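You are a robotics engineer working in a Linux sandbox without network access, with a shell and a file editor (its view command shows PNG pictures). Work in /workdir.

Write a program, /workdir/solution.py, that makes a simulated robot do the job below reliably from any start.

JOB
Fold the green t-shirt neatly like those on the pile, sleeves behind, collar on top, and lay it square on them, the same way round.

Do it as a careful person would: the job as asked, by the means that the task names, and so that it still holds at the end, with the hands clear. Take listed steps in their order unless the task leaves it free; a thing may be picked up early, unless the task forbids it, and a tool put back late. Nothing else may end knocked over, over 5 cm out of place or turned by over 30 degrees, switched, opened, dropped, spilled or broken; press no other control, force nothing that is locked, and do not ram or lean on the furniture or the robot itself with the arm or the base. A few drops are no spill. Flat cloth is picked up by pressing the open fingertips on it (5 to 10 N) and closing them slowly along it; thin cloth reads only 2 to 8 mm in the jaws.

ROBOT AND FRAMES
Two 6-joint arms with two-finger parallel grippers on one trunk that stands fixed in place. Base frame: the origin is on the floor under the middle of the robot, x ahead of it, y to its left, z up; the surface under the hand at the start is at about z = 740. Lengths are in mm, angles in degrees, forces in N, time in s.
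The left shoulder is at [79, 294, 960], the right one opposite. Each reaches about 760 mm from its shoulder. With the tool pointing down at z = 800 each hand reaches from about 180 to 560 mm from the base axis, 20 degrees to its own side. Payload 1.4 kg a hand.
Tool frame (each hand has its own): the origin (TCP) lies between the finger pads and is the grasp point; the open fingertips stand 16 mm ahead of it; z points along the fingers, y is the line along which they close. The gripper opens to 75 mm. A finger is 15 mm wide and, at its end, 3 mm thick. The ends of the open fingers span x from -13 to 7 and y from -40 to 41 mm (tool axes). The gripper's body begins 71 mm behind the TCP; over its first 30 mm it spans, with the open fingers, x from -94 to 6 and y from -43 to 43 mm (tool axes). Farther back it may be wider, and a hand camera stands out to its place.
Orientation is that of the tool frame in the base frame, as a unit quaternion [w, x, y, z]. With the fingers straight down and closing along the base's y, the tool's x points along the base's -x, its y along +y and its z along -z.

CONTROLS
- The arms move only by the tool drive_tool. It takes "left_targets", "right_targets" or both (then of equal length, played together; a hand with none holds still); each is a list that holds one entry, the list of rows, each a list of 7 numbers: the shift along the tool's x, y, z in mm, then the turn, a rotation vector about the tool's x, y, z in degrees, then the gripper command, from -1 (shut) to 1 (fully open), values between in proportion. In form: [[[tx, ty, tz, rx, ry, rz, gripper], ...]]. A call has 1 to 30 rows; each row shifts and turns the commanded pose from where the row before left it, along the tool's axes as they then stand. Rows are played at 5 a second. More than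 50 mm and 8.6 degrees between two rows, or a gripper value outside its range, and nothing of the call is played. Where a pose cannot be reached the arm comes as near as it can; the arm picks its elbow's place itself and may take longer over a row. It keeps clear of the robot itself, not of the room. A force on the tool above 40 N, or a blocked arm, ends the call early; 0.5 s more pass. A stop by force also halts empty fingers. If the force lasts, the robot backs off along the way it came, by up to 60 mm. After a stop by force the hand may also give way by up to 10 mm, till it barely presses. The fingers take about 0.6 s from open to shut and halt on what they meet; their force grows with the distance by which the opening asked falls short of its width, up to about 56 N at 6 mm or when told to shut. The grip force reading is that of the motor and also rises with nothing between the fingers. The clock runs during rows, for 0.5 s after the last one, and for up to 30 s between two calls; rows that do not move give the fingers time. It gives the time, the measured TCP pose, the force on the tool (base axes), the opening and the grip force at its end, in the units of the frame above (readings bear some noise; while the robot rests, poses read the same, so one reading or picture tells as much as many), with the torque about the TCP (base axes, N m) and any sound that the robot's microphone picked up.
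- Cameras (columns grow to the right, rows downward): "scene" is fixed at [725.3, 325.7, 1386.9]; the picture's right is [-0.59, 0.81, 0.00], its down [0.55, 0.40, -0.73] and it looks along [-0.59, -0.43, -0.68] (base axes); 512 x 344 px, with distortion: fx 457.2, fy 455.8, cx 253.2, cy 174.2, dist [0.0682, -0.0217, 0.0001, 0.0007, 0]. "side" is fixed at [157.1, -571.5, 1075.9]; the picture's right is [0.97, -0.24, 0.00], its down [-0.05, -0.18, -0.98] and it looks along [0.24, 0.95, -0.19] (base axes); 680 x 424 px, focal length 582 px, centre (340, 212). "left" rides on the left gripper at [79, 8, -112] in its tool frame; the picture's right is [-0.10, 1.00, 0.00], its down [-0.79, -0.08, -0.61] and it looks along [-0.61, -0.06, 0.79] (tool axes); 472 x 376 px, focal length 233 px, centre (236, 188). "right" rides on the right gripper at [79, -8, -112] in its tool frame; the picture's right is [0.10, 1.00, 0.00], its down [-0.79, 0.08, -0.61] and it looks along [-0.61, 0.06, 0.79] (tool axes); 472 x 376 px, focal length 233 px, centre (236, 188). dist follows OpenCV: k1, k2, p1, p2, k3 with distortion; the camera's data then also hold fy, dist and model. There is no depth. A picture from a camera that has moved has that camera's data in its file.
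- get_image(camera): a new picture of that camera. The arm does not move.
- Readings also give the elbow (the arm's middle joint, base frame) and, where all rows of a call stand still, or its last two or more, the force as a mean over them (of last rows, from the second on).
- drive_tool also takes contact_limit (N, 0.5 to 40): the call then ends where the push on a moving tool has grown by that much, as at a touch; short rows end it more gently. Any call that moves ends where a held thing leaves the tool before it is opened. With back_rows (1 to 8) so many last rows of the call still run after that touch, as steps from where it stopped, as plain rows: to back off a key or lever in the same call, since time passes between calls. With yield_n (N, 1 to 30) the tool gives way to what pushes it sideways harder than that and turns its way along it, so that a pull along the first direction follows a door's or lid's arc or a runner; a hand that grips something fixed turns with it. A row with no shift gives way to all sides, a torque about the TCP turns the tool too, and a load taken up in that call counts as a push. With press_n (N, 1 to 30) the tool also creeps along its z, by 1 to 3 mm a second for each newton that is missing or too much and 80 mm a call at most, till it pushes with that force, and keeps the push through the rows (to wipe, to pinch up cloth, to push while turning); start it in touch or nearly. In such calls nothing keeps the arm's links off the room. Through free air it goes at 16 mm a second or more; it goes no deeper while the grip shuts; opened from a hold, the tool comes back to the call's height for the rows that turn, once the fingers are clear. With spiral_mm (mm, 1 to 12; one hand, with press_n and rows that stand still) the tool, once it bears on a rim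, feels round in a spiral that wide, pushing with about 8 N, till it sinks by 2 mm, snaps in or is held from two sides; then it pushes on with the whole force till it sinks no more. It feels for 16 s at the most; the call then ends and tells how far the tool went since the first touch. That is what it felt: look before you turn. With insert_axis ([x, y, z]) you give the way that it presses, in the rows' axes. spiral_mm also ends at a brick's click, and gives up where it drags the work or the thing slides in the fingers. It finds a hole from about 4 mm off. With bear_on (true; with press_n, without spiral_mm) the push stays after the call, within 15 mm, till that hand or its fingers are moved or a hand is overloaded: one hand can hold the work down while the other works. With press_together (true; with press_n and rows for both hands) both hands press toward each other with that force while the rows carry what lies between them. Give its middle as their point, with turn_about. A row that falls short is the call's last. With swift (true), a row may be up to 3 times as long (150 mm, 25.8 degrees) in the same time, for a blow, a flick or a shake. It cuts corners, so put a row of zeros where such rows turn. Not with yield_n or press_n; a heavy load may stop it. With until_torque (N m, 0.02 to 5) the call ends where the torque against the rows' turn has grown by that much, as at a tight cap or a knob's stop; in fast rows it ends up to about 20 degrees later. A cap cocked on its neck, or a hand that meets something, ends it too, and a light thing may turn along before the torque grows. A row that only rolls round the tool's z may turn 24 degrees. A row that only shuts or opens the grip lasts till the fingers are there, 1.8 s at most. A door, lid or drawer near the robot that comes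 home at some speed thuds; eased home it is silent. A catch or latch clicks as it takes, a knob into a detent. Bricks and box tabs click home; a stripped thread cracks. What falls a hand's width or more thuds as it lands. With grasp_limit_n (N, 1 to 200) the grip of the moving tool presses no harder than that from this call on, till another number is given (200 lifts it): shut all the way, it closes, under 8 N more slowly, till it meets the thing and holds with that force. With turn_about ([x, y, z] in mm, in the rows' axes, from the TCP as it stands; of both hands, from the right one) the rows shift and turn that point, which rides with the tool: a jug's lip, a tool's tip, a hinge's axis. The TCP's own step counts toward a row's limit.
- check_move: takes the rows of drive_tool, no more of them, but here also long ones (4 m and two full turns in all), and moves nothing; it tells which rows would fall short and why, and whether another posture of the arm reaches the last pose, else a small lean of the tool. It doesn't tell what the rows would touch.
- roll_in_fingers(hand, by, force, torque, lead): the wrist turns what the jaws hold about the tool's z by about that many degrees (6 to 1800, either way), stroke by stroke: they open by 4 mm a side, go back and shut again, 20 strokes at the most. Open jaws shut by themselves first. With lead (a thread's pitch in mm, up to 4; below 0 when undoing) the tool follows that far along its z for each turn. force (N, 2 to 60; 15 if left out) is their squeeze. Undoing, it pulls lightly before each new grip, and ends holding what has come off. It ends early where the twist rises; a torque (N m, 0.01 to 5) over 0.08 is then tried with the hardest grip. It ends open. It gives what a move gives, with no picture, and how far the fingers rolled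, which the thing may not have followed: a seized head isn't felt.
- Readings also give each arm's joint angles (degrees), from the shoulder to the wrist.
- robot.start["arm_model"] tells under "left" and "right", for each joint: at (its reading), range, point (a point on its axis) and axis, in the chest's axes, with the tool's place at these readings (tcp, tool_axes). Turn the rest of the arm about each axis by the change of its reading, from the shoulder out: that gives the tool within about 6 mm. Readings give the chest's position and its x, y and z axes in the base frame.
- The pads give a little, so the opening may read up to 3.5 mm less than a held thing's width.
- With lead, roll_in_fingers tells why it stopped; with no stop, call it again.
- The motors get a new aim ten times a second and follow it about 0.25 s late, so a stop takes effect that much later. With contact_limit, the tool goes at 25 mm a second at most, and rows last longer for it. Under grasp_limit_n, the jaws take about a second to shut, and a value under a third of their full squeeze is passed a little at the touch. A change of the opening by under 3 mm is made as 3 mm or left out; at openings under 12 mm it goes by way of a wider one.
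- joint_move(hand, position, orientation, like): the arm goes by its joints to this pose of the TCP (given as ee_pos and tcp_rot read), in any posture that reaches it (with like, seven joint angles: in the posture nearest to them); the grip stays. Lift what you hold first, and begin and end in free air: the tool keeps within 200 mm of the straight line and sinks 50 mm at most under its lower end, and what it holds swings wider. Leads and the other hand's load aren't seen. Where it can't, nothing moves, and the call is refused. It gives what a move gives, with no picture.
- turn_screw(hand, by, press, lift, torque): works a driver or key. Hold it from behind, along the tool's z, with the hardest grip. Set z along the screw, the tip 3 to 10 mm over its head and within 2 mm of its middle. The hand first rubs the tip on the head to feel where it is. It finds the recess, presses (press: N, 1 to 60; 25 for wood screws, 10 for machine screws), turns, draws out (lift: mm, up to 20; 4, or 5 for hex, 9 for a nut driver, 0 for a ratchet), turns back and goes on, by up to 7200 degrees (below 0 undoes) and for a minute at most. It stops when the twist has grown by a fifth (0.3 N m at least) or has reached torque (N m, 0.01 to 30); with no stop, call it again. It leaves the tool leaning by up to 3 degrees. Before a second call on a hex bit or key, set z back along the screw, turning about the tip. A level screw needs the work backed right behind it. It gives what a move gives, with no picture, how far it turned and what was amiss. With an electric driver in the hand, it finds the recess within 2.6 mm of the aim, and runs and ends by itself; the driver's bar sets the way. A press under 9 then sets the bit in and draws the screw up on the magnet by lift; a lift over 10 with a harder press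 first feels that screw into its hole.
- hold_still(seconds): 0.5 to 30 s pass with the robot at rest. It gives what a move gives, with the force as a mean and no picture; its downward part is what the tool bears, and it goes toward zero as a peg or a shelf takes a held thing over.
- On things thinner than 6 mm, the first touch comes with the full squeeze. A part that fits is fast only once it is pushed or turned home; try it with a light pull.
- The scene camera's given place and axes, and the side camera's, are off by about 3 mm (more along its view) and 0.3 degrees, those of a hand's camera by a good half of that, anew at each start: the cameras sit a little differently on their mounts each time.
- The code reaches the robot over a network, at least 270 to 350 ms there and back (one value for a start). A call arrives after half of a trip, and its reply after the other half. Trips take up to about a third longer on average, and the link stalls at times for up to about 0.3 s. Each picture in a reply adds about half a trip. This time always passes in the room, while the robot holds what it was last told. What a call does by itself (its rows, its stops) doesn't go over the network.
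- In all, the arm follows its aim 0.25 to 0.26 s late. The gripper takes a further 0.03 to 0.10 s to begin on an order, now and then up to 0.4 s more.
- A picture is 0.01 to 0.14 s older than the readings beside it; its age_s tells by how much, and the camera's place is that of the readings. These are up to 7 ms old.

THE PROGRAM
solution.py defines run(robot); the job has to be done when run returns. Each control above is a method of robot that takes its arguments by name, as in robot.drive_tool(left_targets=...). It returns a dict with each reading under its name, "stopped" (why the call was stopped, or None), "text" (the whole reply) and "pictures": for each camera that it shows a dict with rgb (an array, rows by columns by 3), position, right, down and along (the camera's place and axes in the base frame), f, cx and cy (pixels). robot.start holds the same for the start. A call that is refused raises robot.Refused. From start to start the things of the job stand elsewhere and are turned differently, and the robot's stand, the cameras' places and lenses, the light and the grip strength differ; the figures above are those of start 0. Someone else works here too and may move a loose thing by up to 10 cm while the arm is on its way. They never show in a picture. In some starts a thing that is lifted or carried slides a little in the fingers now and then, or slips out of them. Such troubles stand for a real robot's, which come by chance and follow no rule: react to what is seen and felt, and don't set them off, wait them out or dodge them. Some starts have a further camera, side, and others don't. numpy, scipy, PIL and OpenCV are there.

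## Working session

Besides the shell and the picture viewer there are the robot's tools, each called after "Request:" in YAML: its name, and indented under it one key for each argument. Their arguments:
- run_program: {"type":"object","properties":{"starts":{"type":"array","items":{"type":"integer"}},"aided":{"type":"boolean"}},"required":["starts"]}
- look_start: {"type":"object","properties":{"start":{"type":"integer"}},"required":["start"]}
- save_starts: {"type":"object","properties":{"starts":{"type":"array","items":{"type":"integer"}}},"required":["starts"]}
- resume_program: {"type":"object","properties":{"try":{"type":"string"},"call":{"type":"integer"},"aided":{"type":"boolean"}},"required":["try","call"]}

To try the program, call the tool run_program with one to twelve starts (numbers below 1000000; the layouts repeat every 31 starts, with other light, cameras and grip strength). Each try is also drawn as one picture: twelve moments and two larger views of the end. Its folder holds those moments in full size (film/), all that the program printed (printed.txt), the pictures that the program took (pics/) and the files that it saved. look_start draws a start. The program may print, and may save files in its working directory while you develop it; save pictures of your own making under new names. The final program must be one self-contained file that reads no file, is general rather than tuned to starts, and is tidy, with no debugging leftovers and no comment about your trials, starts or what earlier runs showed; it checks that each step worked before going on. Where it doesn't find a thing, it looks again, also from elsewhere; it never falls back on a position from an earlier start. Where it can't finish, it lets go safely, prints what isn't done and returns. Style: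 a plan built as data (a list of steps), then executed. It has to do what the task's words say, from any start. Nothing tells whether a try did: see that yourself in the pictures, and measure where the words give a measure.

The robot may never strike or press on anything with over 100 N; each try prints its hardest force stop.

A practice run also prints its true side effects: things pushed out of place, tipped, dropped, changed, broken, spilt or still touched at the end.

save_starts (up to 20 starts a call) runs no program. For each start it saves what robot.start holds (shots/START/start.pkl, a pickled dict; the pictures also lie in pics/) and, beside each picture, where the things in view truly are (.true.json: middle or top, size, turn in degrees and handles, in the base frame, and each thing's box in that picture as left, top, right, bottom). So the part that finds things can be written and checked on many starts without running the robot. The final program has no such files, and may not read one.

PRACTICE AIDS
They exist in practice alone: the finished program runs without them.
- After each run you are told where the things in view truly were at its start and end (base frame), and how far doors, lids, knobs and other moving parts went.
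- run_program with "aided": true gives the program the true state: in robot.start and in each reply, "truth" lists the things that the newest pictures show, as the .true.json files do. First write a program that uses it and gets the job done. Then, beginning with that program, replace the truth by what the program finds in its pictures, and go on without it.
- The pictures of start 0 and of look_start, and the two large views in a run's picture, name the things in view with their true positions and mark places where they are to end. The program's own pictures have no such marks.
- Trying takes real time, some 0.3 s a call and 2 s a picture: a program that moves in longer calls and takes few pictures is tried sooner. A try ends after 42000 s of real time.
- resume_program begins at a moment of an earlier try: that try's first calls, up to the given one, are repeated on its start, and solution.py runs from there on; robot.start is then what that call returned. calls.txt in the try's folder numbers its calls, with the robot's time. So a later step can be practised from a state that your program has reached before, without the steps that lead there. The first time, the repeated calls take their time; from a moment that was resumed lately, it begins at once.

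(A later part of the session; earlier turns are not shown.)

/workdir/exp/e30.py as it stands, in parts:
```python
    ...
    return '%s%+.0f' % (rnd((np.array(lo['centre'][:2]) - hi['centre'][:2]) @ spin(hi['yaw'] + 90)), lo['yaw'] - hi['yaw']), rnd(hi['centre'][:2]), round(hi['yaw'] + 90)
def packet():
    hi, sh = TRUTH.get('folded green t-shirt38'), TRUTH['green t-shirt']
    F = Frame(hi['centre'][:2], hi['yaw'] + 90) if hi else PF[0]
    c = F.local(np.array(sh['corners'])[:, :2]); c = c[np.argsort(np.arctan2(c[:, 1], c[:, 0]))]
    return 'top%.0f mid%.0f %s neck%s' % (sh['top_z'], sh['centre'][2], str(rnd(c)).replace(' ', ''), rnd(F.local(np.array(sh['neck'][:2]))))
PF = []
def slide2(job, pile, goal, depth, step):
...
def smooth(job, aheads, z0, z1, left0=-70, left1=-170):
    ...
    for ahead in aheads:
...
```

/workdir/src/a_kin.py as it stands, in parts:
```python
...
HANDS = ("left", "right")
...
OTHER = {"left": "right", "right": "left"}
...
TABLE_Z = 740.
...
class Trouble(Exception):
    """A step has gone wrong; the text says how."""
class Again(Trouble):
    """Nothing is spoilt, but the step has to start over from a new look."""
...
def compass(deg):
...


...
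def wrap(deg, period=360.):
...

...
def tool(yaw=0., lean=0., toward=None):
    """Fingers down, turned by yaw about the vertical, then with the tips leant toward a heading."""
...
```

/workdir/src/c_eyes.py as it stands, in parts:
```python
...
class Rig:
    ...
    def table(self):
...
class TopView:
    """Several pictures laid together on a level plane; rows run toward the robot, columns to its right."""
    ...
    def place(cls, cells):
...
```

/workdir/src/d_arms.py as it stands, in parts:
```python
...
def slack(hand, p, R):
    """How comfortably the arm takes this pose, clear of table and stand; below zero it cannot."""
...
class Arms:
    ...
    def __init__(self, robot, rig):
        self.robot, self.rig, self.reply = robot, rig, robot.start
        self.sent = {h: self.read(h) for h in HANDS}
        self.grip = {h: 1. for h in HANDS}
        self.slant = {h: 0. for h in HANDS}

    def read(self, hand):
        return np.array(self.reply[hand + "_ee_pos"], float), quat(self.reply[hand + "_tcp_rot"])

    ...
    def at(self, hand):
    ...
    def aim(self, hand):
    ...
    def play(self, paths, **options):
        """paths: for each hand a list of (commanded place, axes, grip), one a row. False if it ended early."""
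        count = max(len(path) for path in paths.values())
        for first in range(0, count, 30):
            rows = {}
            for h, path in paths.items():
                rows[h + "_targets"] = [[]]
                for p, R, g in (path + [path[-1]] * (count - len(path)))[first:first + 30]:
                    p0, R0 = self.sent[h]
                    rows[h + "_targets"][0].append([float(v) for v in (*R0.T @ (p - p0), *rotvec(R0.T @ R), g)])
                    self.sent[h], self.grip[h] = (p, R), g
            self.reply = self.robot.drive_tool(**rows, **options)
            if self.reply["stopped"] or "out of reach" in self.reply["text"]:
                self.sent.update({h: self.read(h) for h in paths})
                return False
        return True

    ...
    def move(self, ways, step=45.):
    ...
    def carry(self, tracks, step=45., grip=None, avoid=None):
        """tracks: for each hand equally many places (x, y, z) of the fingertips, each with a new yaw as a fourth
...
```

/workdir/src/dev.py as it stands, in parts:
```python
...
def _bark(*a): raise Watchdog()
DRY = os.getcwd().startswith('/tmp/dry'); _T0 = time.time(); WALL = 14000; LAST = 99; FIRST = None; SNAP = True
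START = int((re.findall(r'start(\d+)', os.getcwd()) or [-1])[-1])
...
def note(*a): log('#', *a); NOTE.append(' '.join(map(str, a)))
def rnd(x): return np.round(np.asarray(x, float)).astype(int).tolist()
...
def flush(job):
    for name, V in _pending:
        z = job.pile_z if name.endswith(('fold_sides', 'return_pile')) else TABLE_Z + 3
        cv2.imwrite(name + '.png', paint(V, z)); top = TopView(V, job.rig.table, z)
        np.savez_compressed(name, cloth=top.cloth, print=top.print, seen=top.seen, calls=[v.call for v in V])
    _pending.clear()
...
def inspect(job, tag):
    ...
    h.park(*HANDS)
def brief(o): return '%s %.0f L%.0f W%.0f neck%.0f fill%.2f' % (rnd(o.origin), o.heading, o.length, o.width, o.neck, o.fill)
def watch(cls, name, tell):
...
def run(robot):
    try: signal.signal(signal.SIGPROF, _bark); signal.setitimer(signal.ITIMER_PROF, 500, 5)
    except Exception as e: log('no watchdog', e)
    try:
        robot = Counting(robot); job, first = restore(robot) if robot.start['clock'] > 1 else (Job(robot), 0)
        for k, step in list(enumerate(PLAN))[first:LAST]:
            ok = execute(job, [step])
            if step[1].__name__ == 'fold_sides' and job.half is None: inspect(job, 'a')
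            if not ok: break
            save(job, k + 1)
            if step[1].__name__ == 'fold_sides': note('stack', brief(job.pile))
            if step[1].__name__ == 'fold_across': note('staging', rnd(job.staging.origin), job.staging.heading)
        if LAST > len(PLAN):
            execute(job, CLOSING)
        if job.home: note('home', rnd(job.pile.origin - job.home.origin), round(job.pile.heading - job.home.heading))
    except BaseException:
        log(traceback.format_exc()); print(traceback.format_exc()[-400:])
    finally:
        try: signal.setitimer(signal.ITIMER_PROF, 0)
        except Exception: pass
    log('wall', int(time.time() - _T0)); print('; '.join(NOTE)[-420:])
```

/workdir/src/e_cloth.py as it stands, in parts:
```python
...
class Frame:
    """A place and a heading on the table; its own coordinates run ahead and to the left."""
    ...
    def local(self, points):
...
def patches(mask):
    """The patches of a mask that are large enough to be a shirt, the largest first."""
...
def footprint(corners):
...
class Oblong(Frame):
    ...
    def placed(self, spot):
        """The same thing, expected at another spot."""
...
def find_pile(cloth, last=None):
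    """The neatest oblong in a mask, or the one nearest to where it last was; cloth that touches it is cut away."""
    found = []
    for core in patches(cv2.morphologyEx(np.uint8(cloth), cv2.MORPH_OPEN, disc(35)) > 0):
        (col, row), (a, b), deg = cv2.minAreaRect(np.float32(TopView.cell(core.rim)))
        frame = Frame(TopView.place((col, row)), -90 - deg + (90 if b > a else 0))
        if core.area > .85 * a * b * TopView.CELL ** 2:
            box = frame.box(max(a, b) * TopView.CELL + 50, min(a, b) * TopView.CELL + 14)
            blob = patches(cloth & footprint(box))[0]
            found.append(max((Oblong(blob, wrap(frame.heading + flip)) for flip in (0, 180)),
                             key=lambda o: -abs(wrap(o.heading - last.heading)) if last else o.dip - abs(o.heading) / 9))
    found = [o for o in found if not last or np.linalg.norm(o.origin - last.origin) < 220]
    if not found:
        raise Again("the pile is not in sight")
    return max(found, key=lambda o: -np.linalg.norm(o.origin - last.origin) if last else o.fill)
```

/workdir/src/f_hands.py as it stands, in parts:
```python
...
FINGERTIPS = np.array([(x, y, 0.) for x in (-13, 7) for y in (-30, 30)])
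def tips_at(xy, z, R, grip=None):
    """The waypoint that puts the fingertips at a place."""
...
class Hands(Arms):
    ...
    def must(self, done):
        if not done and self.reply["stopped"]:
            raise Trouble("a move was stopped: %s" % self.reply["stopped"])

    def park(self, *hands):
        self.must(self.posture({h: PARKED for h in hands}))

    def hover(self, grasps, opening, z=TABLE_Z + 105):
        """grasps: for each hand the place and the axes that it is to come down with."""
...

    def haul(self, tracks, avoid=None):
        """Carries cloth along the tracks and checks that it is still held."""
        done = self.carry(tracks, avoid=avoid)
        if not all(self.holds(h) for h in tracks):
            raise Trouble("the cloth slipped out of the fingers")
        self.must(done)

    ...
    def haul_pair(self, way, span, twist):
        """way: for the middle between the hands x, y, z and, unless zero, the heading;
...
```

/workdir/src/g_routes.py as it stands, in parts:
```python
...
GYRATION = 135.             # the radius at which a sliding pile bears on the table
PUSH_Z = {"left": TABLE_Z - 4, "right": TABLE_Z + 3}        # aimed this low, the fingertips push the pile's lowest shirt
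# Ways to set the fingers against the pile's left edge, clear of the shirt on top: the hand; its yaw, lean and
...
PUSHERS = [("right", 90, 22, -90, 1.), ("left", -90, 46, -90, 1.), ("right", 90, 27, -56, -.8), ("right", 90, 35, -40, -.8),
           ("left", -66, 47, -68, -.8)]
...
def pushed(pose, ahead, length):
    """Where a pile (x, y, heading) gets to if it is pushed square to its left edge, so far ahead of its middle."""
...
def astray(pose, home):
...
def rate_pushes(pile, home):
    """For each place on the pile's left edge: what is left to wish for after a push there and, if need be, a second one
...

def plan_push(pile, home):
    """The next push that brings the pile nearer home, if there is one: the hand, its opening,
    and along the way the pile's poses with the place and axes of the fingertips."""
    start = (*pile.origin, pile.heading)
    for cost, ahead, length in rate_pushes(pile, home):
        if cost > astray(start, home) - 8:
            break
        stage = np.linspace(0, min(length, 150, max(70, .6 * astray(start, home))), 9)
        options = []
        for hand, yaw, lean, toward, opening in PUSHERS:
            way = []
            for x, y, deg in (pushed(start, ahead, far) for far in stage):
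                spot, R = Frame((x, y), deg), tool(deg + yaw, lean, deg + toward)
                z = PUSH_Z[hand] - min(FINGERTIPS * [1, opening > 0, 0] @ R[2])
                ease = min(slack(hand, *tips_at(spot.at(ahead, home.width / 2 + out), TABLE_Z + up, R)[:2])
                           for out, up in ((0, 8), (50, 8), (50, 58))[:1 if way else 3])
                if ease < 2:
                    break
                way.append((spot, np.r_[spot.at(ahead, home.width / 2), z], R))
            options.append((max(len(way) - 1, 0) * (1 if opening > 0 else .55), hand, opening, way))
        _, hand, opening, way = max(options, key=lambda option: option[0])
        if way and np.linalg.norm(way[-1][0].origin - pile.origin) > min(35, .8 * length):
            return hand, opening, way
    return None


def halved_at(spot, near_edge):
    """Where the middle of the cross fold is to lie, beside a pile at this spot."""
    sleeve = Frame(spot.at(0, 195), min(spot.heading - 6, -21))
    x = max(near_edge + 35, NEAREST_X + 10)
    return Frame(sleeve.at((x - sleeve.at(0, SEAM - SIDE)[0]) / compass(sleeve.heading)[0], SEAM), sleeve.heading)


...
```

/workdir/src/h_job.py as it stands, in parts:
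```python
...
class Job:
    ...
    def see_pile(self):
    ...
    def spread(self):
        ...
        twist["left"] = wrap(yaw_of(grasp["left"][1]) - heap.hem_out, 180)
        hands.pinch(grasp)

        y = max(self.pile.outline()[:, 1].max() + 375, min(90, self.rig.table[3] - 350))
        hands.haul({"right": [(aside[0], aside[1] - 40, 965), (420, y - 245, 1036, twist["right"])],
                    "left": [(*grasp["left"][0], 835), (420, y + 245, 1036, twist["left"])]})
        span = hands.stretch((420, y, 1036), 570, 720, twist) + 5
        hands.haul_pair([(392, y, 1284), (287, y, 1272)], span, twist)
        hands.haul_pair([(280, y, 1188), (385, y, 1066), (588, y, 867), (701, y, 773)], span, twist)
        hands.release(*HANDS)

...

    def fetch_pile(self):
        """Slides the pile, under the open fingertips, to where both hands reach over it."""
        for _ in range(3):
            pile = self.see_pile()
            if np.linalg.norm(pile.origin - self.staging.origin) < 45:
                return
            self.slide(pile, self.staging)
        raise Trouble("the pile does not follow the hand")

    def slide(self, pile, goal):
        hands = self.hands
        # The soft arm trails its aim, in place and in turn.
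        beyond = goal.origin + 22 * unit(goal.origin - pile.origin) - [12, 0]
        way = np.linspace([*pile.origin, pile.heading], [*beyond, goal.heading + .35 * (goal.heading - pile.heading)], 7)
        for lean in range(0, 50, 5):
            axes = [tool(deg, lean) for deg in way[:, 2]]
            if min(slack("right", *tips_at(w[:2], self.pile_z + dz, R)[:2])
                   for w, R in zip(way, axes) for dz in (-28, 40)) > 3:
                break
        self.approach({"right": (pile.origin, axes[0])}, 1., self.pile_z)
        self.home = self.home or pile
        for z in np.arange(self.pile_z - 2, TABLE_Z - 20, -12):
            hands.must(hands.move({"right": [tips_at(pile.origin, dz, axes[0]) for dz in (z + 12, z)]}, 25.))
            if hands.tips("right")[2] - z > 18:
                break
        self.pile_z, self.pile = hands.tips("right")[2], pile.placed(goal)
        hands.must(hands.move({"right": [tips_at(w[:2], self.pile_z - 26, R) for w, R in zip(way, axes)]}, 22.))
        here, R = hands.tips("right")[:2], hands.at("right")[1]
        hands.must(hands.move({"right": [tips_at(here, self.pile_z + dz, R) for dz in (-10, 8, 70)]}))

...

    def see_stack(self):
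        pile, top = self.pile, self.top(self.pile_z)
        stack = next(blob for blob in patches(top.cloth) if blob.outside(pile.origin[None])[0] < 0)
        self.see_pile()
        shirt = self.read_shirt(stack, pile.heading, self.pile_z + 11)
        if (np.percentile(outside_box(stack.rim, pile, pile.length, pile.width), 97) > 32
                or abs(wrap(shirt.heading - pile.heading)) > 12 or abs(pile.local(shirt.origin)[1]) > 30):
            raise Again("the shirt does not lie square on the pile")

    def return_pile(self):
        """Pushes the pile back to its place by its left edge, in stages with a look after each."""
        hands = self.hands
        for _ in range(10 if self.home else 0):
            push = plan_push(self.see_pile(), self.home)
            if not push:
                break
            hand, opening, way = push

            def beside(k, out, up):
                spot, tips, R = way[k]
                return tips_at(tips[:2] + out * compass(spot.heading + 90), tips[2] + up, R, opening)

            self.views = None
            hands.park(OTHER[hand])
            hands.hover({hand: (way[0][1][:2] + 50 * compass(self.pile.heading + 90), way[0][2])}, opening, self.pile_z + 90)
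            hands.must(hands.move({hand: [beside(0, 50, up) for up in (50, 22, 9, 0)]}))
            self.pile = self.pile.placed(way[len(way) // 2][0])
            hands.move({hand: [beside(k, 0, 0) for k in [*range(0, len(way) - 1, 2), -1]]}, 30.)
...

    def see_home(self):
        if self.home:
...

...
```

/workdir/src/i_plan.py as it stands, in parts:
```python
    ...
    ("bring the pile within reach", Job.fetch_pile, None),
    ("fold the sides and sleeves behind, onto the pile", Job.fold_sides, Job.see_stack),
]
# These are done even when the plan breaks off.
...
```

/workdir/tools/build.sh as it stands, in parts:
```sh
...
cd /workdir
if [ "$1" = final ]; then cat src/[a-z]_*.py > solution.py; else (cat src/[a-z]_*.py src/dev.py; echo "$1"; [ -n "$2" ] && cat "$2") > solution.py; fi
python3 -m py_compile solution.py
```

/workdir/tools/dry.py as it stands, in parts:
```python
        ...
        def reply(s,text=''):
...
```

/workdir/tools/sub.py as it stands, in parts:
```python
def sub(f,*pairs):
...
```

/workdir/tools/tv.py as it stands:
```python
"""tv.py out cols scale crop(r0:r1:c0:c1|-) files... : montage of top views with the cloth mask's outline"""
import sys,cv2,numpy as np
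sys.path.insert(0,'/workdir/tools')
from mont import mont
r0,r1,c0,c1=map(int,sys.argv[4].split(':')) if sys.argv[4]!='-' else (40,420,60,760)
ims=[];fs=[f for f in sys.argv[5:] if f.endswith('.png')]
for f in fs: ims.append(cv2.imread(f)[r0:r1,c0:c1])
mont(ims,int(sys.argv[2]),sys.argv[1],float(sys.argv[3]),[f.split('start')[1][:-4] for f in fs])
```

```bash
cd /workdir && grep -h "out of reach" runs/03[4-7]*/log.txt | cut -c1-330 | head -20; sed -n '/== fold_sides/,/== return/p' runs/037_start570/log.txt | cut -c1-260 | head -50; grep "'green t-shirt'" runs/037_start561/truth.txt | tail -1
```

```text
c200 292s r29 n11 ['right hand out of reach, approached as far as the arm can: row 1 (row 1: the arm would meet the other arm; short by 9.0 mm and 0.0'] NEAR 129    | r [516, 81, 761] l40 e[14, -5, 24] F[8, 8, -2] g67.7
c201 293s r32 n4 ['right hand out of reach, approached as far as the arm can: row 1 (row 1: the arm would meet the other arm; short by 16.0 mm and 1.'] NEAR 128    | r [516, 82, 761] l40 e[14, -4, -8] F[7, 6, 0] g67.7
c202 295s r41 n5 ['left hand out of reach, approached as far as the arm can: row 3 (row 3: the arm would meet the other arm; short by 3.0 mm and 0.0 '] NEAR 138    | l [253, 167, 769] l11 e[-1, 0, -73] F[3, -1, -2] g29.6
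c236 338s r65 n8 ['right hand out of reach, approached as far as the arm can: row 8 (row 8: the arm would meet the other arm; short by 23.0 mm and 2.'] NEAR 140    | r [510, 63, 874] l38 e[5, -16, 17] F[-2, -2, 1] g67.7
c238 341s r43 n11 ['right hand out of reach, approached as far as the arm can: row 2 (row 2: the arm would meet the other arm; short by 7.0 mm and 0.0'] NEAR 133    | r [506, 77, 762] l40 e[4, -4, 17] F[-1, -1, 1] g67.7
c239 342s r35 n4 ['right hand out of reach, approached as far as the arm can: row 1 (row 1: the arm would meet the other arm; short by 8.0 mm and 0.0'] NEAR 133    | r [506, 77, 762] l40 e[4, -4, -7] F[0, -2, 2] g67.7
c240 344s r32 n11 ['right hand out of reach, approached as far as the arm can: row 1 (row 1: the arm would meet the other arm; short by 20.0 mm and 0.'] NEAR 122    | r [506, 77, 762] l40 e[18, -8, 21] F[-1, -1, 2] g67.7
c241 345s r30 n4 ['right hand out of reach, approached as far as the arm can: row 1 (row 1: the arm would meet the other arm; short by 21.0 mm and 0.'] NEAR 121    | r [506, 77, 762] l40 e[18, -8, -7] F[0, -2, 1] g67.7
c242 346s r27 n11 ['right hand out of reach, approached as far as the arm can: row 1 (row 1: the arm would meet the other arm; short by 34.0 mm and 0.'] NEAR 111    | r [506, 77, 762] l40 e[31, -11, 25] F[0, -2, 2] g67.7
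c243 347s r27 n4 ['right hand out of reach, approached as far as the arm can: row 1 (row 1: the arm would meet the other arm; short by 33.0 mm and 0.'] NEAR 110    | r [506, 77, 762] l40 e[31, -11, -7] F[-1, -2, 2] g67.7
c244 348s r41 n5 ['left hand out of reach, approached as far as the arm can: row 4 (row 4: the arm would meet the other arm; short by 32.0 mm and 0.0'] NEAR 138    | l [241, 152, 773] l10 e[0, 0, -69] F[2, -2, -2] g29.9
c284 405s r15 n11 ['right hand out of reach, approached as far as the arm can: row 1 (row 1: the arm would meet the other arm; short by 10.0 mm and 0.'] NEAR 132    | r [503, 73, 760] l41 e[15, -2, 23] F[7, 7, 0] g67.3
c285 406s r16 n4 ['right hand out of reach, approached as far as the arm can: row 1 (row 1: the arm would meet the other arm; short by 15.0 mm and 2.'] NEAR 131    | r [502, 73, 760] l41 e[15, -2, -9] F[7, 7, 0] g67.3
c286 410s r48 n5 ['left hand out of reach, approached as far as the arm can: row 3 (row 3: the arm would meet the other arm; short by 3.0 mm and 0.0 '] NEAR 140    | l [232, 153, 773] l11 e[-2, 0, -69] F[2, -1, -2] g29.9
c176 245s r152 n35 ['left hand out of reach, approached as far as the arm can: row 30 (row 30: the arm would meet the other arm; short by 22.0 mm and 0', 'right hand out of reach, approached as far as the arm can: row 30 (row 30: the arm would meet the other arm; short by 8.0 mm and 3', 'the right forearm leant on something, up 
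c179 248s r37 n48 ['left hand out of reach, approached as far as the arm can: row 1 (row 1: the arm would meet the other arm; short by 8.0 mm and 3.0 ', 'the right forearm leant on something, up to 7 N'] NEAR 119    | l [365, -348, 1233] l92 e[133, -22, 160] F[3, 0, 1] g4.3 | r [620, -454, 1263] l92 e[297, -378, 180] F[-18, 7, -
c182 250s r42 n40 ['right hand out of reach, approached as far as the arm can: row 1 (row 1: the arm would meet the other arm; short by 21.0 mm and 6.', 'the right forearm leant on something, up to 6 N'] NEAR 113 SLACK -2   | l [374, -345, 1216] l91 e[-142, -32, 433] F[11, -16, 4] g4.3 | r [622, -452, 1264] l92 e[-11, -318, 450]
c186 255s r10 n8 ['right hand out of reach, approached as far as the arm can: row 3 (row 3: the arm would meet the other arm; short by 21.0 mm and 8.'] NEAR 141   
== fold_sides
pile [494, -216] 78 L336 W329 neck-20 fill0.99
c161 214s r2 n5     
c162 216s r1 n6     
shirt [385, 321] -22.5 n1 sides [245.0, 228.0] back [99.0, 101.0, 96.0] front [215.0, 259.0, 260.0, 251.0, 227.0]
c164 217s r1 n1     
c165 219s r1 n4      | l [255, 211, 865] l9 e[1, -4, 5] F[1, 0, 2] g74.6
c167 221s r6 n3      | l [255, 210, 774] l9 e[0, -4, 4] F[0, 0, 3] g74.6
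c168 224s r53 n11      | l [253, 214, 761] l10 e[-1, -4, 8] F[0, -1, 7] g7.3
pinched [('left', [251, 216], -22, [-1, -1], 7.3)]
c169 226s r42 n6      | l [256, 223, 768] l34 e[1, 0, -1] F[-2, -2, 1] g6.6
c170 229s r55 n9      | r [486, 112, 863] l39 e[2, -3, 6] F[5, 5, 2] g74.9
c171 230s r30 n3      | r [488, 111, 775] l39 e[4, -5, 6] F[-1, -2, 2] g74.9
c172 234s r65 n11      | r [492, 129, 764] l41 e[11, 9, 19] F[-8, -10, 4] g6.6
pinched [('right', [495, 115], -7, [8, 13], 6.6)]
c173 236s r46 n6      | l [293, 251, 941] l29 e[-3, -3, -8] F[-4, -2, -2] g6.6 | r [514, 123, 925] l46 e[-3, 1, -21] F[-6, -6, -4] g6.6
c174 237s r22 n1      | l [292, 256, 946] l28 e[6, -3, -3] F[6, 0, 1] g6.6 | r [520, 124, 936] l47 e[-5, 7, -9] F[-5, -4, -4] g6.6
c175 238s r21 n1      | l [285, 260, 946] l28 e[8, -4, -3] F[7, -1, 0] g6.6 | r [523, 124, 942] l47 e[-13, 13, -4] F[-8, -5, -2] g6.6
# span 283
c176 245s r152 n35 ['left hand out of reach, approached as far as the arm can: row 30 (row 30: the arm would meet the other arm; short by 22.0 mm and 0', 'right hand out of reach, approached as far as the arm can: row 30 (row 30: the arm would meet the other a
c179 248s r37 n48 ['left hand out of reach, approached as far as the arm can: row 1 (row 1: the arm would meet the other arm; short by 8.0 mm and 3.0 ', 'the right forearm leant on something, up to 7 N'] NEAR 119    | l [365, -348, 1233] l92 e[133, -22, 160] F
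c182 250s r42 n40 ['right hand out of reach, approached as far as the arm can: row 1 (row 1: the arm would meet the other arm; short by 21.0 mm and 6.', 'the right forearm leant on something, up to 6 N'] NEAR 113 SLACK -2   | l [374, -345, 1216] l91 e[-142, -3
c185 254s r51 n6  NEAR 121    | l [354, -341, 1226] l86 e[-15, -9, -9] F[-1, 4, -3] g30.4 | r [623, -465, 1299] l92 e[9, -18, 10] F[-2, 2, -1] g30.0
c186 255s r10 n8 ['right hand out of reach, approached as far as the arm can: row 3 (row 3: the arm would meet the other arm; short by 21.0 mm and 8.'] NEAR 141   
c188 257s r1 n5     
c190 260s r1 n7     
c193 262s r1 n3     
c196 265s r1 n3     
c199 267s r1 n3     
pile [494, -216] 78 L336 W329 neck-20 fill0.99
shirt [425, -172] -8.7 n2 sides [189.0, 132.0] back [91.0, 88.0, 0.0] front [221.0, 243.0, 233.0, 234.0, 0.0]
# see_stack Again the shirt does not lie square on the pile
c202 271s r2 n5     
c203 272s r1 n4     
c205 274s r1 n4     
c207 277s r1 n5     
c210 279s r1 n3     
c213 281s r1 n3     
c216 283s r1 n3     
c219 286s r1 n5     
c222 289s r1 n5     
c225 291s r1 n3     
pile [494, -216] 78 L336 W329 neck-20 fill0.99
shirt [424, -168] -8.7 n3 sides [193.0, 129.0] back [90.0, 87.0, 0.0] front [222.0, 242.0, 234.0, 233.0, 0.0]
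# see_stack Again the shirt does not lie square on the pile
c228 295s r2 n4     
c229 297s r1 n4     
c231 299s r1 n4     
c233 302s r1 n5     
c236 304s r1 n3     
(334, 'return_pile', 'green t-shirt', {'name': 'green t-shirt', 'centre': [431.0, -441.0, 791.0], 'corners': [[311.0, -622.0, 816.0], [619.0, -540.0, 792.0], [564.0, -259.0, 788.0], [237.0, -354.0, 799.0]], 'top_z': 830.0, 'own_corners': [[551.0, -390.0, 787.0], [569.0, -479.0, 780.0], [460.0, -415.0, 795.0], [494.0, -448.0, 780.0]], 'lies_open': 0.31, 'neck': [615.0, -381.0, 781.0]})
```

```bash
cd /workdir && for d in runs/037_*; do python3 tools/tr.py $d | sed -n '1p;2p;$p' | cut -c1-220; done; python3 tools/insp.py v/a.png 4 runs/037_start{561,566,573,577,578,582,584}/insp_a_R.png
```

```text
== runs/037_start561 home ([451.0, -436.0], 14.0)
c213  hi [465.0, -201.0] -8 lo[4, 1]-3 | box[[-185, -135], [133, -143], [155, 142], [-186, 135]] 318x286 rot-1 top832 neck[171, 11] hem[[107, 19], [101, -72]] slv[[13, 19], [37, -22]]
c334  hi [451.0, -437.0] 15 lo[3, 8]-3 | box[[-183, -142], [136, -143], [155, 143], [-185, 136]] 319x287 rot-0 top830 neck[173, 12] hem[[109, 20], [103, -71]] slv[[14, 19], [39, -22]]
== runs/037_start566 home ([472.0, -517.0], 18.0)
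c186  hi [471.0, -163.0] -10 lo[4, 3]-3 | box[[-173, -137], [142, -143], [163, 136], [-153, 117]] 315x280 rot-1 top845 neck[179, 11] hem[[113, 15], [84, -101]] slv[[37, 21], [33, -36]]
c310  hi [459.0, -517.0] 20 lo[-1, -2]-2 | box[[-174, -136], [141, -143], [163, 135], [-152, 120]] 315x279 rot-1 top844 neck[178, 11] hem[[113, 15], [84, -101]] slv[[36, 21], [33, -35]]
== runs/037_start570 home ([495.0, -427.0], -17.0)
c187  hi [517.0, -191.0] -10 lo[9, -70]-5 | box[[-23, -182], [-38, -342], [225, -335], [271, -240]] 161x263 rot-95 top844 neck[232, -293] hem[[232, -281], [208, -317]] slv[[149, -368], [179, -200]]
c187  hi [517.0, -191.0] -10 lo[9, -70]-5 | box[[-23, -182], [-38, -342], [225, -335], [271, -240]] 161x263 rot-95 top844 neck[232, -293] hem[[232, -281], [208, -317]] slv[[149, -368], [179, -200]]
== runs/037_start573 home ([477.0, -406.0], 12.0)
c187  hi [474.0, -183.0] -6 lo[5, -1]-3 | box[[-197, -132], [141, -143], [142, 126], [-179, 154]] 338x269 rot-2 top826 neck[164, -23] hem[[97, 41], [104, -73]] slv[[-11, 23], [16, -29]]
c278  hi [492.0, -389.0] 0 lo[5, 5]-3 | box[[-198, -138], [141, -143], [132, 135], [-180, 153]] 339x278 rot-1 top825 neck[164, -22] hem[[96, 42], [103, -73]] slv[[-12, 22], [15, -30]]
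== runs/037_start577 home ([379.0, -349.0], 2.0)
c234  hi [427.0, -158.0] -12 lo[3, 7]-2 | box[[-168, -152], [134, -140], [143, 145], [-185, 149]] 302x285 rot2 top833 neck[156, 1] hem[[115, 26], [96, -109]] slv[[21, -10], [12, -22]]
c320  hi [402.0, -341.0] -3 lo[5, -1]-2 | box[[-168, -153], [134, -140], [142, 146], [-185, 149]] 302x286 rot2 top834 neck[156, 1] hem[[115, 26], [96, -109]] slv[[21, -9], [11, -22]]
== runs/037_start578 home ([462.0, -502.0], -2.0)
c187  hi [482.0, -190.0] -10 lo[3, 4]-2 | box[[-167, -155], [138, -147], [141, 159], [-191, 141]] 305x306 rot2 top826 neck[159, -8] hem[[103, 39], [83, -121]] slv[[18, -5], [40, -17]]
c286  hi [472.0, -502.0] -2 lo[5, -1]-3 | box[[-173, -151], [135, -150], [142, 156], [-188, 146]] 308x306 rot0 top825 neck[158, -10] hem[[103, 38], [82, -123]] slv[[18, -6], [39, -19]]
== runs/037_start582 home ([443.0, -401.0], -16.0)
c209  hi [486.0, -185.0] -7 lo[5, 0]-2 | box[[-179, -134], [133, -149], [139, 144], [-176, 129]] 312x293 rot-3 top832 neck[151, 7] hem[[102, 16], [109, -126]] slv[[29, 6], [27, -30]]
c286  hi [448.0, -404.0] -16 lo[-1, 10]-3 | box[[-182, -131], [131, -151], [141, 141], [-173, 133]] 314x292 rot-4 top832 neck[151, 6] hem[[102, 14], [107, -127]] slv[[29, 5], [26, -30]]
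== runs/037_start584 home ([469.0, -631.0], 0.0)
c210  hi [496.0, -182.0] -10 lo[3, 4]-3 | box[[-167, -145], [151, -144], [155, 157], [-175, 154]] 318x301 rot0 top834 neck[169, -13] hem[[121, 56], [104, -72]] slv[[12, 23], [45, -14]]
c400  hi [460.0, -633.0] 0 lo[4, 6]-1 | box[[-170, -144], [150, -146], [155, 156], [-174, 157]] 320x302 rot-0 top835 neck[168, -14] hem[[121, 55], [103, -73]] slv[[12, 22], [44, -15]][ WARN:0@0.050] global loadsave.cpp:275 findDecoder imread_('runs/037_start577/insp_a_R.png'): can't open/read file: check file path/integrity
Traceback (most recent call last):
  File "/workdir/tools/insp.py", line 5, in <module>
    im=cv2.imread(f)[::-1,::-1]; g=im.astype(float)+4; m=np.uint8((np.log(g[...,2]/g[...,1])<-.1)&(np.log(g[...,0]/g[...,1])<-.2)); m=cv2.morphologyEx(m,cv2.MORPH_OPEN,np.ones((5,5)))
       ~~~~~~~~~~~~~^^^^^^^^^^^
TypeError: 'NoneType' object is not subscriptable
```

```bash
cd /workdir && python3 tools/tr2.py runs/036_* runs/037_* 2>&1 | grep -v "^spread" | cut -c1-170; ls runs/037_start566 | tr '\n' ' '
```

```text
== runs/036_start541
straighten  c111 h-84.7 neck[119, 20] hem[[-421, 234], [-417, -186]] slv[[88, -194], [123, 142]] top784 open0.79 sides [237.0, 234.0]
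fold_across c144 h-21.2 neck[262, 2] hem[[225, 185], [194, -235]] slv[[158, -267], [135, 260]] top772 open0.51 sides [243.0, 249.0]
== runs/036_start543
straighten  c87 h-85.3 neck[88, 12] hem[[-417, 228], [-415, -193]] slv[[95, -195], [106, 137]] top783 open0.76 sides [216.0, 234.0]
fold_across c119 h-20.7 neck[241, -1] hem[[202, 222], [157, -187]] slv[[145, -268], [132, 272]] top778 open0.48 sides [228.0, 194.0]
== runs/036_start546
straighten  c135 h-87.7 neck[218, 3] hem[[-420, 233], [-419, -184]] slv[[111, -212], [122, 158]] top768 open0.83 sides [209.0, 240.0]
fold_across c167 h-20.5 neck[245, -22] hem[[241, 207], [153, -183]] slv[[154, -248], [147, 261]] top784 open0.47 sides [223.0, 245.0]
== runs/036_start547
straighten  c93 h-92.6 neck[64, 17] hem[[-401, 215], [-419, -206]] slv[[78, -200], [102, 105]] top797 open0.69 sides [229.0, 181.0]
straighten  c130 h-92.4 neck[64, 17] hem[[-400, 216], [-420, -211]] slv[[77, -200], [103, 104]] top796 open0.7 sides [228.0, 183.0]
== runs/036_start550
straighten  c134 h-81.8 neck[210, -9] hem[[-402, 224], [-413, -177]] slv[[102, -257], [90, 142]] top786 open0.81 sides [231.0, 212.0]
fold_across c168 h-23.1 neck[262, -26] hem[[242, 213], [183, -240]] slv[[113, -267], [153, 272]] top780 open0.5 sides [240.0, 235.0]
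== runs/036_start551
straighten  c110 h-88.5 neck[171, -4] hem[[-420, 234], [-420, -178]] slv[[111, -233], [106, 144]] top770 open0.8 sides [233.0, 241.0]
fold_across c142 h-22.6 neck[254, -5] hem[[231, 248], [224, -154]] slv[[162, -175], [128, 291]] top771 open0.48 sides [232.0, 248.0]
== runs/036_start553
straighten  c110 h-85.4 neck[162, 4] hem[[-430, 229], [-422, -172]] slv[[90, -208], [116, 157]] top774 open0.8 sides [205.0, 242.0]
fold_across c142 h-20.9 neck[243, 4] hem[[213, 235], [195, -133]] slv[[129, -238], [115, 244]] top779 open0.47 sides [217.0, 159.0]
== runs/036_start554
straighten  c110 h-86.5 neck[186, -1] hem[[-399, 227], [-406, -174]] slv[[111, -217], [129, 126]] top776 open0.79 sides [227.0, 223.0]
fold_across c143 h-21.7 neck[253, -20] hem[[238, 213], [202, -204]] slv[[162, -278], [150, 270]] top775 open0.49 sides [239.0, 247.0]
== runs/037_start561
straighten  c109 h-86.0 neck[112, 33] hem[[-405, 219], [-414, -200]] slv[[79, -207], [93, 112]] top790 open0.72 sides [236.0, 204.0]
fold_across c143 h-21.8 neck[269, 0] hem[[202, 238], [179, -181]] slv[[168, -218], [132, 281]] top783 open0.5 sides [235.0, 239.0]
== runs/037_start566
straighten  c86 h-83.1 neck[161, 14] hem[[-381, 216], [-415, -196]] slv[[93, -237], [101, 180]] top797 open0.75 sides [230.0, 188.0]
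fold_across c118 h-23.8 neck[275, -1] hem[[153, 212], [179, -204]] slv[[147, -194], [138, 210]] top794 open0.45 sides [232.0, 195.0]
== runs/037_start570
straighten  c86 h-84.6 neck[64, 19] hem[[-398, 208], [-413, -213]] slv[[92, -242], [117, 112]] top786 open0.74 sides [240.0, 211.0]
fold_across c119 h-22.4 neck[268, -23] hem[[216, 212], [170, -231]] slv[[167, -246], [159, 291]] top796 open0.48 sides [248.0, 227.0]
== runs/037_start573
straighten  c86 h-85.2 neck[252, 7] hem[[-384, 184], [-406, -213]] slv[[95, -234], [120, 136]] top776 open0.83 sides [219.0, 235.0]
fold_across c118 h-16.3 neck[253, -34] hem[[210, 208], [184, -197]] slv[[117, -262], [152, 264]] top782 open0.48 sides [234.0, 223.0]
== runs/037_start577
straighten  c133 h-87.4 neck[178, -3] hem[[-418, 235], [-416, -210]] slv[[104, -264], [108, 148]] top773 open0.84 sides [240.0, 232.0]
fold_across c166 h-22.0 neck[241, -9] hem[[223, 227], [156, -216]] slv[[111, -250], [103, 293]] top780 open0.48 sides [235.0, 249.0]
== runs/037_start578
straighten  c86 h-86.3 neck[57, 20] hem[[-407, 252], [-417, -217]] slv[[71, -191], [121, 144]] top785 open0.79 sides [242.0, 234.0]
fold_across c119 h-22.0 neck[251, -11] hem[[208, 249], [177, -144]] slv[[129, -247], [156, 287]] top773 open0.51 sides [242.0, 243.0]
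== runs/037_start582
straighten  c109 h-83.4 neck[183, 0] hem[[-421, 233], [-423, -203]] slv[[108, -273], [118, 108]] top774 open0.85 sides [240.0, 225.0]
fold_across c141 h-23.2 neck[252, 6] hem[[204, 258], [209, -144]] slv[[143, -237], [161, 284]] top775 open0.5 sides [239.0, 247.0]
== runs/037_start584
straighten  c109 h-84.8 neck[226, 17] hem[[-411, 216], [-418, -193]] slv[[96, -257], [114, 100]] top779 open0.84 sides [235.0, 223.0]
fold_across c142 h-20.3 neck[246, -7] hem[[191, 221], [195, -214]] slv[[119, -258], [124, 232]] top783 open0.48 sides [236.0, 140.0]
calls.txt film film.png insp_a_L.png insp_a_R.png log.txt pics printed.txt rig.pkl snap060_spread_scene.png snap113_fold_across_scene.png snap175_fold_sides_scene.png snap176_fold_sides_side.png snap178_fold_sides_scene.png snap179_fold_sides_side.png snap181_fold_sides_scene.png snap182_fold_sides_side.png solution.py step1.pkl step2.pkl step3.pkl step4.pkl step5.pkl step6.pkl step7.pkl step8.pkl top00_calibrate.npz top00_calibrate.png top01_spread.npz top01_spread.png top02_straighten.npz top02_straighten.png top03_fold_across.npz top03_fold_across.png top04_fetch_pile.npz top04_fetch_pile.png top05_fold_sides.npz top05_fold_sides.png top06_return_pile.npz top06_return_pile.png top07_return_pile.npz top07_return_pile.png top08_return_pile.npz top08_return_pile.png top09_return_pile.npz top09_return_pile.png top10_return_pile.npz top10_return_pile.png truth.txt 
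```

```bash
cd /workdir && python3 tools/tv.py v/a.png 4 1.15 90:400:110:510 runs/037_start{566,561,573,582}/top01_spread.png runs/037_start{566,561,573,582}/top02_straighten.png 2>&1 | tail -1; ls runs/037_start{561,582}/top0[0-4]*.png
```

```text
TypeError: 'NoneType' object is not subscriptable
runs/037_start561/top00_calibrate.png
runs/037_start561/top01_draw_heap_near.png
runs/037_start561/top02_spread.png
runs/037_start561/top03_straighten.png
runs/037_start561/top04_fold_across.png
runs/037_start582/top00_calibrate.png
runs/037_start582/top01_draw_heap_near.png
runs/037_start582/top02_spread.png
runs/037_start582/top03_straighten.png
runs/037_start582/top04_fold_across.png
```

```bash
cd /workdir && python3 tools/tv.py v/a.png 4 1.1 90:400:110:510 runs/037_start{566,561,573,582}/top*_spread.png runs/037_start{566,561,573,582}/top*_straighten.png 2>&1 | tail -1
```

```text
(no output)
```

View /workdir/v/a.png

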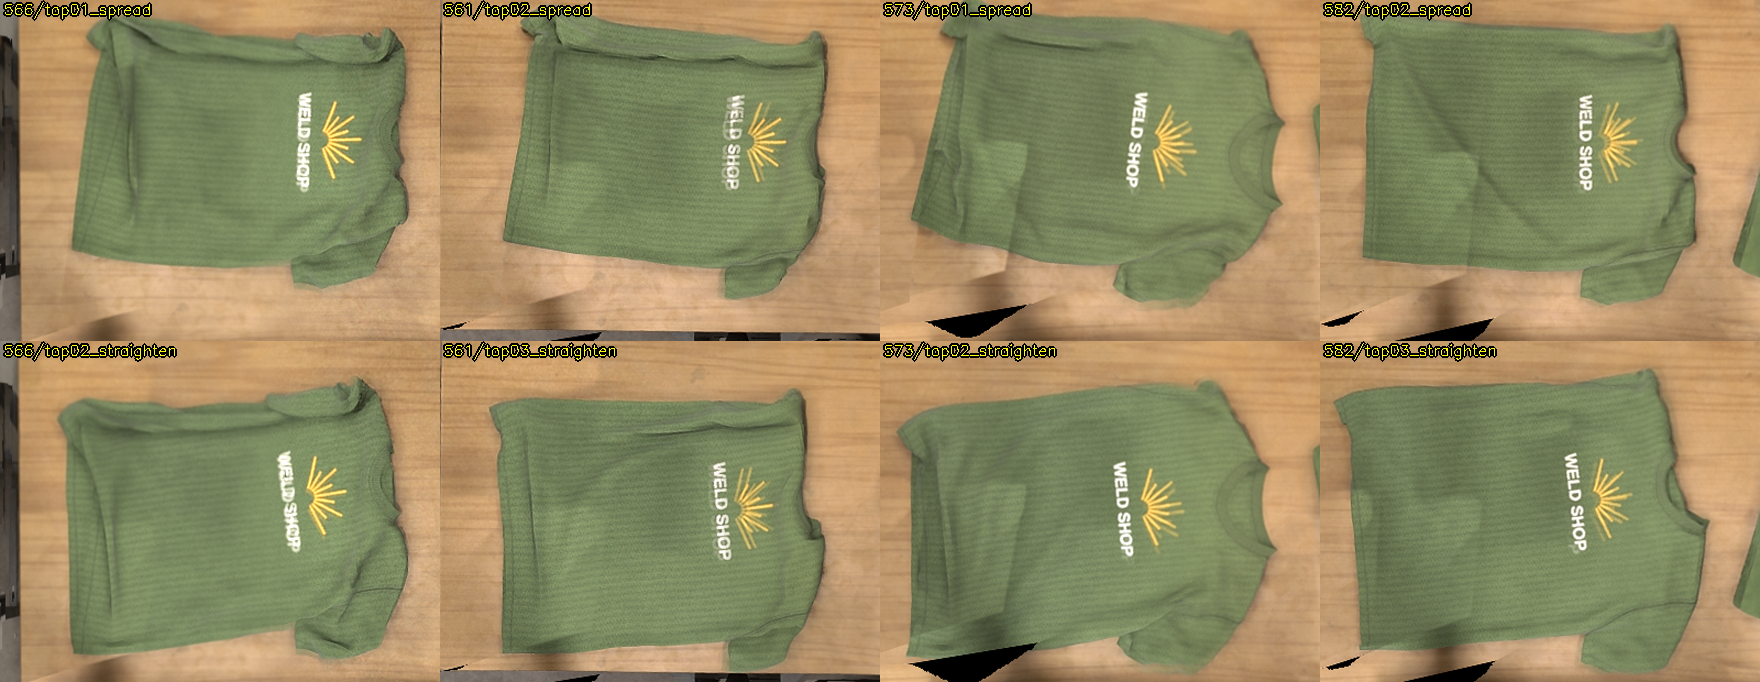

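```bash
cd /workdir && cat > /tmp/ed1.py <<'EOF'
import sys; sys.path.insert(0,'tools')
from sub import sub
sub('src/d_arms.py',
('''        self.slant = {h: 0. for h in HANDS}

    def read''','''        self.slant = {h: 0. for h in HANDS}
        self.short = 0.

    def read'''),
('''                self.sent.update({h: self.read(h) for h in paths})
''','''                self.sent.update({h: self.read(h) for h in paths})
                self.short = max(np.linalg.norm(self.sent[h][0] - path[-1][0]) for h, path in paths.items())
'''))
sub('src/f_hands.py',
('''            raise Trouble("a move was stopped: %s" % self.reply["stopped"])
''','''            raise Trouble("a move was stopped: %s" % self.reply["stopped"])
        if not done and self.short > 60:
            raise Trouble("an arm fell short of its goal")
'''),
('raise Trouble("the cloth slipped out of the fingers")','raise Again("the cloth slipped out of the fingers")'),
('''    def haul(self, tracks, avoid=None):''','''    def stroke(self, hand, start, end, z, R):
        """Draws the open fingertips along a level line, so high that they touch only what stands up."""
        self.hover({hand: (start, R)}, 1., z + 75)
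        self.must(self.move({hand: [tips_at(start, z + dz, R) for dz in (22, 2)]}, 25.))
        self.must(self.move({hand: [tips_at(end, z + dz, R) for dz in (0, 65)]}, 20.))

    def push(self, hand, opening, way, clear_z):
        """Sets the fingers down beside the pile's left edge and pushes it along a way, just clear of the table."""
        def beside(k, out, up):
            spot, tips, R = way[k]
            return tips_at(tips[:2] + out * compass(spot.heading + 90), tips[2] + up, R, opening)

        self.park(OTHER[hand])
        self.hover({hand: (way[0][1][:2] + 55 * compass(way[0][0].heading + 90), way[0][2])}, opening, clear_z)
        lift = 3.
        self.must(self.move({hand: [beside(0, 55, up) for up in (50, 22, 10, lift)]}))
        for k, out in [(0, 26), (0, 0), *((k, 0) for k in range(2, len(way) - 1, 2)), (-1, 0)]:
            if not self.move({hand: [beside(k, out, lift)]}, 15.):
                break
            lift = max(lift + np.clip(way[k][1][2] - self.tips(hand)[2], -5, 8), -12)
        away = self.tips(hand) + np.r_[40 * compass(way[-1][0].heading + 90), 10]
        self.must(self.move({hand: [tips_at(away[:2], away[2], self.aim(hand)[1])]}))
        self.must(self.carry({hand: [(*away[:2], clear_z)]}))

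    def haul(self, tracks, avoid=None):'''))
sub('src/e_cloth.py',
('''        frame = Frame(TopView.place((col, row)), -90 - deg + (90 if b > a else 0))
        if core.area > .85 * a * b * TopView.CELL ** 2:
            box = frame.box(max(a, b) * TopView.CELL + 50, min(a, b) * TopView.CELL + 14)
            blob = patches(cloth & footprint(box))[0]
''','''        if abs(wrap(deg + 90 + last.heading, 180)) > 45 if last else b > a:
            a, b, deg = b, a, deg - 90
        frame = Frame(TopView.place((col, row)), -90 - deg)
        if core.area > .85 * a * b * TopView.CELL ** 2:
            blob = patches(cloth & footprint(frame.box(a * TopView.CELL + 50, b * TopView.CELL + 14)))[0]
'''))
s=open('src/g_routes.py').read()
a=s.index('def plan_push'); b=s.index('def halved_at')
s=s[:a]+'''def way_of_push(pile, width, ahead, length):
    """The hand that gets farthest with a push, its opening, and along the way the pile's poses
    with the place and axes of the fingertips; None if no hand gets far enough."""
    options = []
    for hand, yaw, lean, toward, opening in PUSHERS:
        way = []
        for x, y, deg in (pushed((*pile.origin, pile.heading), ahead, far) for far in np.linspace(0, length, 9)):
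            spot, R = Frame((x, y), deg), tool(deg + yaw, lean, deg + toward)
            ease = min(slack(hand, *tips_at(spot.at(ahead, width / 2 + out), TABLE_Z + up, R)[:2])
                       for out, up in ((0, 8), (55, 8), (55, 58))[:1 if way else 3])
            if ease < 2:
                break
            way.append((spot, np.r_[spot.at(ahead, width / 2), PUSH_Z - min(FINGERTIPS * [1, opening > 0, 0] @ R[2])], R))
        options.append((max(len(way) - 1, 0) * (1 if opening > 0 else .55), hand, opening, way))
    _, hand, opening, way = max(options, key=lambda option: option[0])
    if way and np.linalg.norm(way[-1][0].origin - pile.origin) > min(35, .8 * length):
        return hand, opening, way
    return None


def plan_push(pile, home):
    """The next push that brings the pile nearer home, if there is one."""
    off = astray((*pile.origin, pile.heading), home)
    pushes = (way_of_push(pile, home.width, ahead, min(length, 150, max(70, .6 * off)))
              for cost, ahead, length in rate_pushes(pile, home) if cost < off - 8)
    return next(filter(None, pushes), None)


'''+s[b:]
s=s.replace('''PUSH_Z = {"left": TABLE_Z - 4, "right": TABLE_Z + 3}        # aimed this low, the fingertips push the pile's lowest shirt''','''PUSH_Z = TABLE_Z + 8        # this low, the fingertips push the pile's lowest shirt''')
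open('src/g_routes.py','w').write(s)
s=open('src/h_job.py').read()
a=s.index('    def fetch_pile'); b=s.index('    def slide(')
s=s[:a]+'''    def fetch_pile(self):
        """Slides the pile, under the open fingertips, to where both hands reach over it; a short way first."""
        pile = self.see_pile()
        self.slide(pile, Frame(pile.at(0, np.clip(pile.local(self.staging.origin)[1] / 2, 35, 70)), pile.heading))
        self.square_up()
        for _ in range(3):
            self.slide(self.see_pile(), self.staging)
            self.square_up()
            if np.linalg.norm(self.see_pile().origin - self.staging.origin) < 45:
                return
        raise Trouble("the pile does not follow the hand")

    def square_up(self):
        """If the pile's top shirt has slid ahead of the rest, pushes it back flush."""
        pile = self.see_pile()
        shear = pile.width - self.home.width
        if shear > 14:
            self.push(way_of_push(Frame(pile.at(0, shear / 2), pile.heading), self.home.width, 0, shear + 15))

    def push(self, push):
        if not push:
            raise Trouble("no hand reaches the pile's edge")
        hand, opening, way = push
        self.views, self.pile = None, self.pile.placed(way[len(way) // 2][0])
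        self.hands.push(hand, opening, way, self.pile_z + 90)

'''+s[b:]
a=s.index('    def return_pile'); b=s.index('    def see_home')
s=s[:a]+'''    def return_pile(self):
        """Pushes the pile back to its place by its left edge, in stages with a look after each."""
        for _ in range(10 if self.home else 0):
            push = plan_push(self.see_pile(), self.home)
            if not push:
                break
            self.push(push)

'''+s[b:]
s=s.replace('''    def see_stack(self):''','''    def smooth(self):
        """Strokes the last fold flat, outward and lightly."""
        pile, self.views = self.pile, None
        self.hands.park("left")
        for ahead in (-135, -20):
            self.hands.stroke("right", pile.at(ahead, -70), pile.at(ahead, -170), self.pile_z + 11, tool(pile.heading - 90))

    def see_stack(self):''')
s=s.replace("hands.haul_pair([(280, y, 1188), (385, y, 1066), (588, y, 867), (701, y, 773)], span, twist)",
 "hands.haul_pair([(280, y, 1188), (385, y, 1066), (588, y, 867), (690, y, 810), (738, y, 795)], span, twist)")
open('src/h_job.py','w').write(s)
sub('src/i_plan.py',('''    ("fold the sides and sleeves behind, onto the pile", Job.fold_sides, Job.see_stack),
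''','''    ("fold the sides and sleeves behind, onto the pile", Job.fold_sides, None),
    ("smooth it", Job.smooth, Job.see_stack),
'''))
sub('src/dev.py',
("name.endswith(('fold_sides', 'return_pile'))","name.endswith(('fold_sides', 'smooth', 'return_pile'))"),
("""            if step[1].__name__ == 'fold_sides' and job.half is None: inspect(job, 'a')
""","""            if step[1].__name__ == 'fold_sides' and job.half is None and BEFORE: job.see_pile(); flush(job); note(packet()); job.hands.park(*HANDS)
            if step[1].__name__ == 'smooth': inspect(job, 'a'); note(packet())
"""),
("            if step[1].__name__ == 'fold_sides': note('stack', brief(job.pile))","            if step[1].__name__ == 'smooth': note('stack', brief(job.pile))"),
("SNAP = True","SNAP = True; BEFORE = True"),
("def brief(o)","""def packet():
    if DRY or 'green t-shirt' not in TRUTH: return ''
    hi, sh = TRUTH['folded green t-shirt38'], TRUTH['green t-shirt']; F = Frame(hi['centre'][:2], hi['yaw'] + 90)
    c = F.local(np.array(sh['corners'])[:, :2]); c = c[np.argsort(np.arctan2(c[:, 1], c[:, 0]))]
    return ('top%.0f %s n%s' % (sh['top_z'], rnd(c), rnd(F.local(np.array(sh['neck'][:2]))))).replace(', ', ',')
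def brief(o)"""))
EOF
python3 /tmp/ed1.py && tools/build.sh '' && (python3 tools/dry.py 3 8 12 19 > /tmp/d1.txt & python3 tools/dry.py 15 20 24 26 > /tmp/d2.txt; wait; cat /tmp/d1.txt /tmp/d2.txt | cut -c1-420)
```

```text
3 sim 591 awake 104 cpu 17 [] Not done: put the pile back in its place; take the hands away (the pile stands off its place).
  staging [440, -210] -10.0;  ; ;  see_home Again the pile stands off its place; see_home Again the pile stands off its place; see_home Again the pile stands off its place; home [23, 230] -22
8 sim 125 awake 56 cpu 5 [] Not done: fold the hem behind (the hands do not hold the two ends of one edge).
 fold_across Trouble the hands do not hold the two ends of one edge
12 sim 585 awake 277 cpu 15 [] Not done: put the pile back in its place; take the hands away (the pile stands off its place).
  staging [520, -180] -10.0;  ; ;  see_home Again the pile stands off its place; see_home Again the pile stands off its place; see_home Again the pile stands off its place; home [39, 237] 8
19 sim 209 awake 66 cpu 8 []  one edge).
Not done: put the pile back in its place; take the hands away (the pile stands off its place).
 fold_across Trouble the hands do not hold the two ends of one edge; see_home Again the pile stands off its place; see_home Again the pile stands off its place; see_home Again the pile stands off its place; home [6, -130] 0
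15 sim 391 awake 95 cpu 14 ['spread:c58 LOWX 227'] staging [450, -170] -10.0;  ; ;  home [-5, -10] 1
20 sim 124 awake 56 cpu 6 ['spread:c54 LOWX 213', 'spread:c56 LOWX 213', 'spread:c57 LOWX 213', 'spread:c58 LOWX 209'] Not done: fold the hem behind (the hands do not hold the two ends of one edge).
 fold_across Trouble the hands do not hold the two ends of one edge
24 sim 608 awake 288 cpu 16 [] Not done: put the pile back in its place; take the hands away (the pile stands off its place).
  staging [480, -170] -10.0;  ; ;  see_home Again the pile stands off its place; see_home Again the pile stands off its place; see_home Again the pile stands off its place; home [59, 224] 7
26 sim 145 awake 66 cpu 7 [] Not done: fold the hem behind (the hands do not hold the two ends of one edge).
 fold_across Trouble the hands do not hold the two ends of one edge
```

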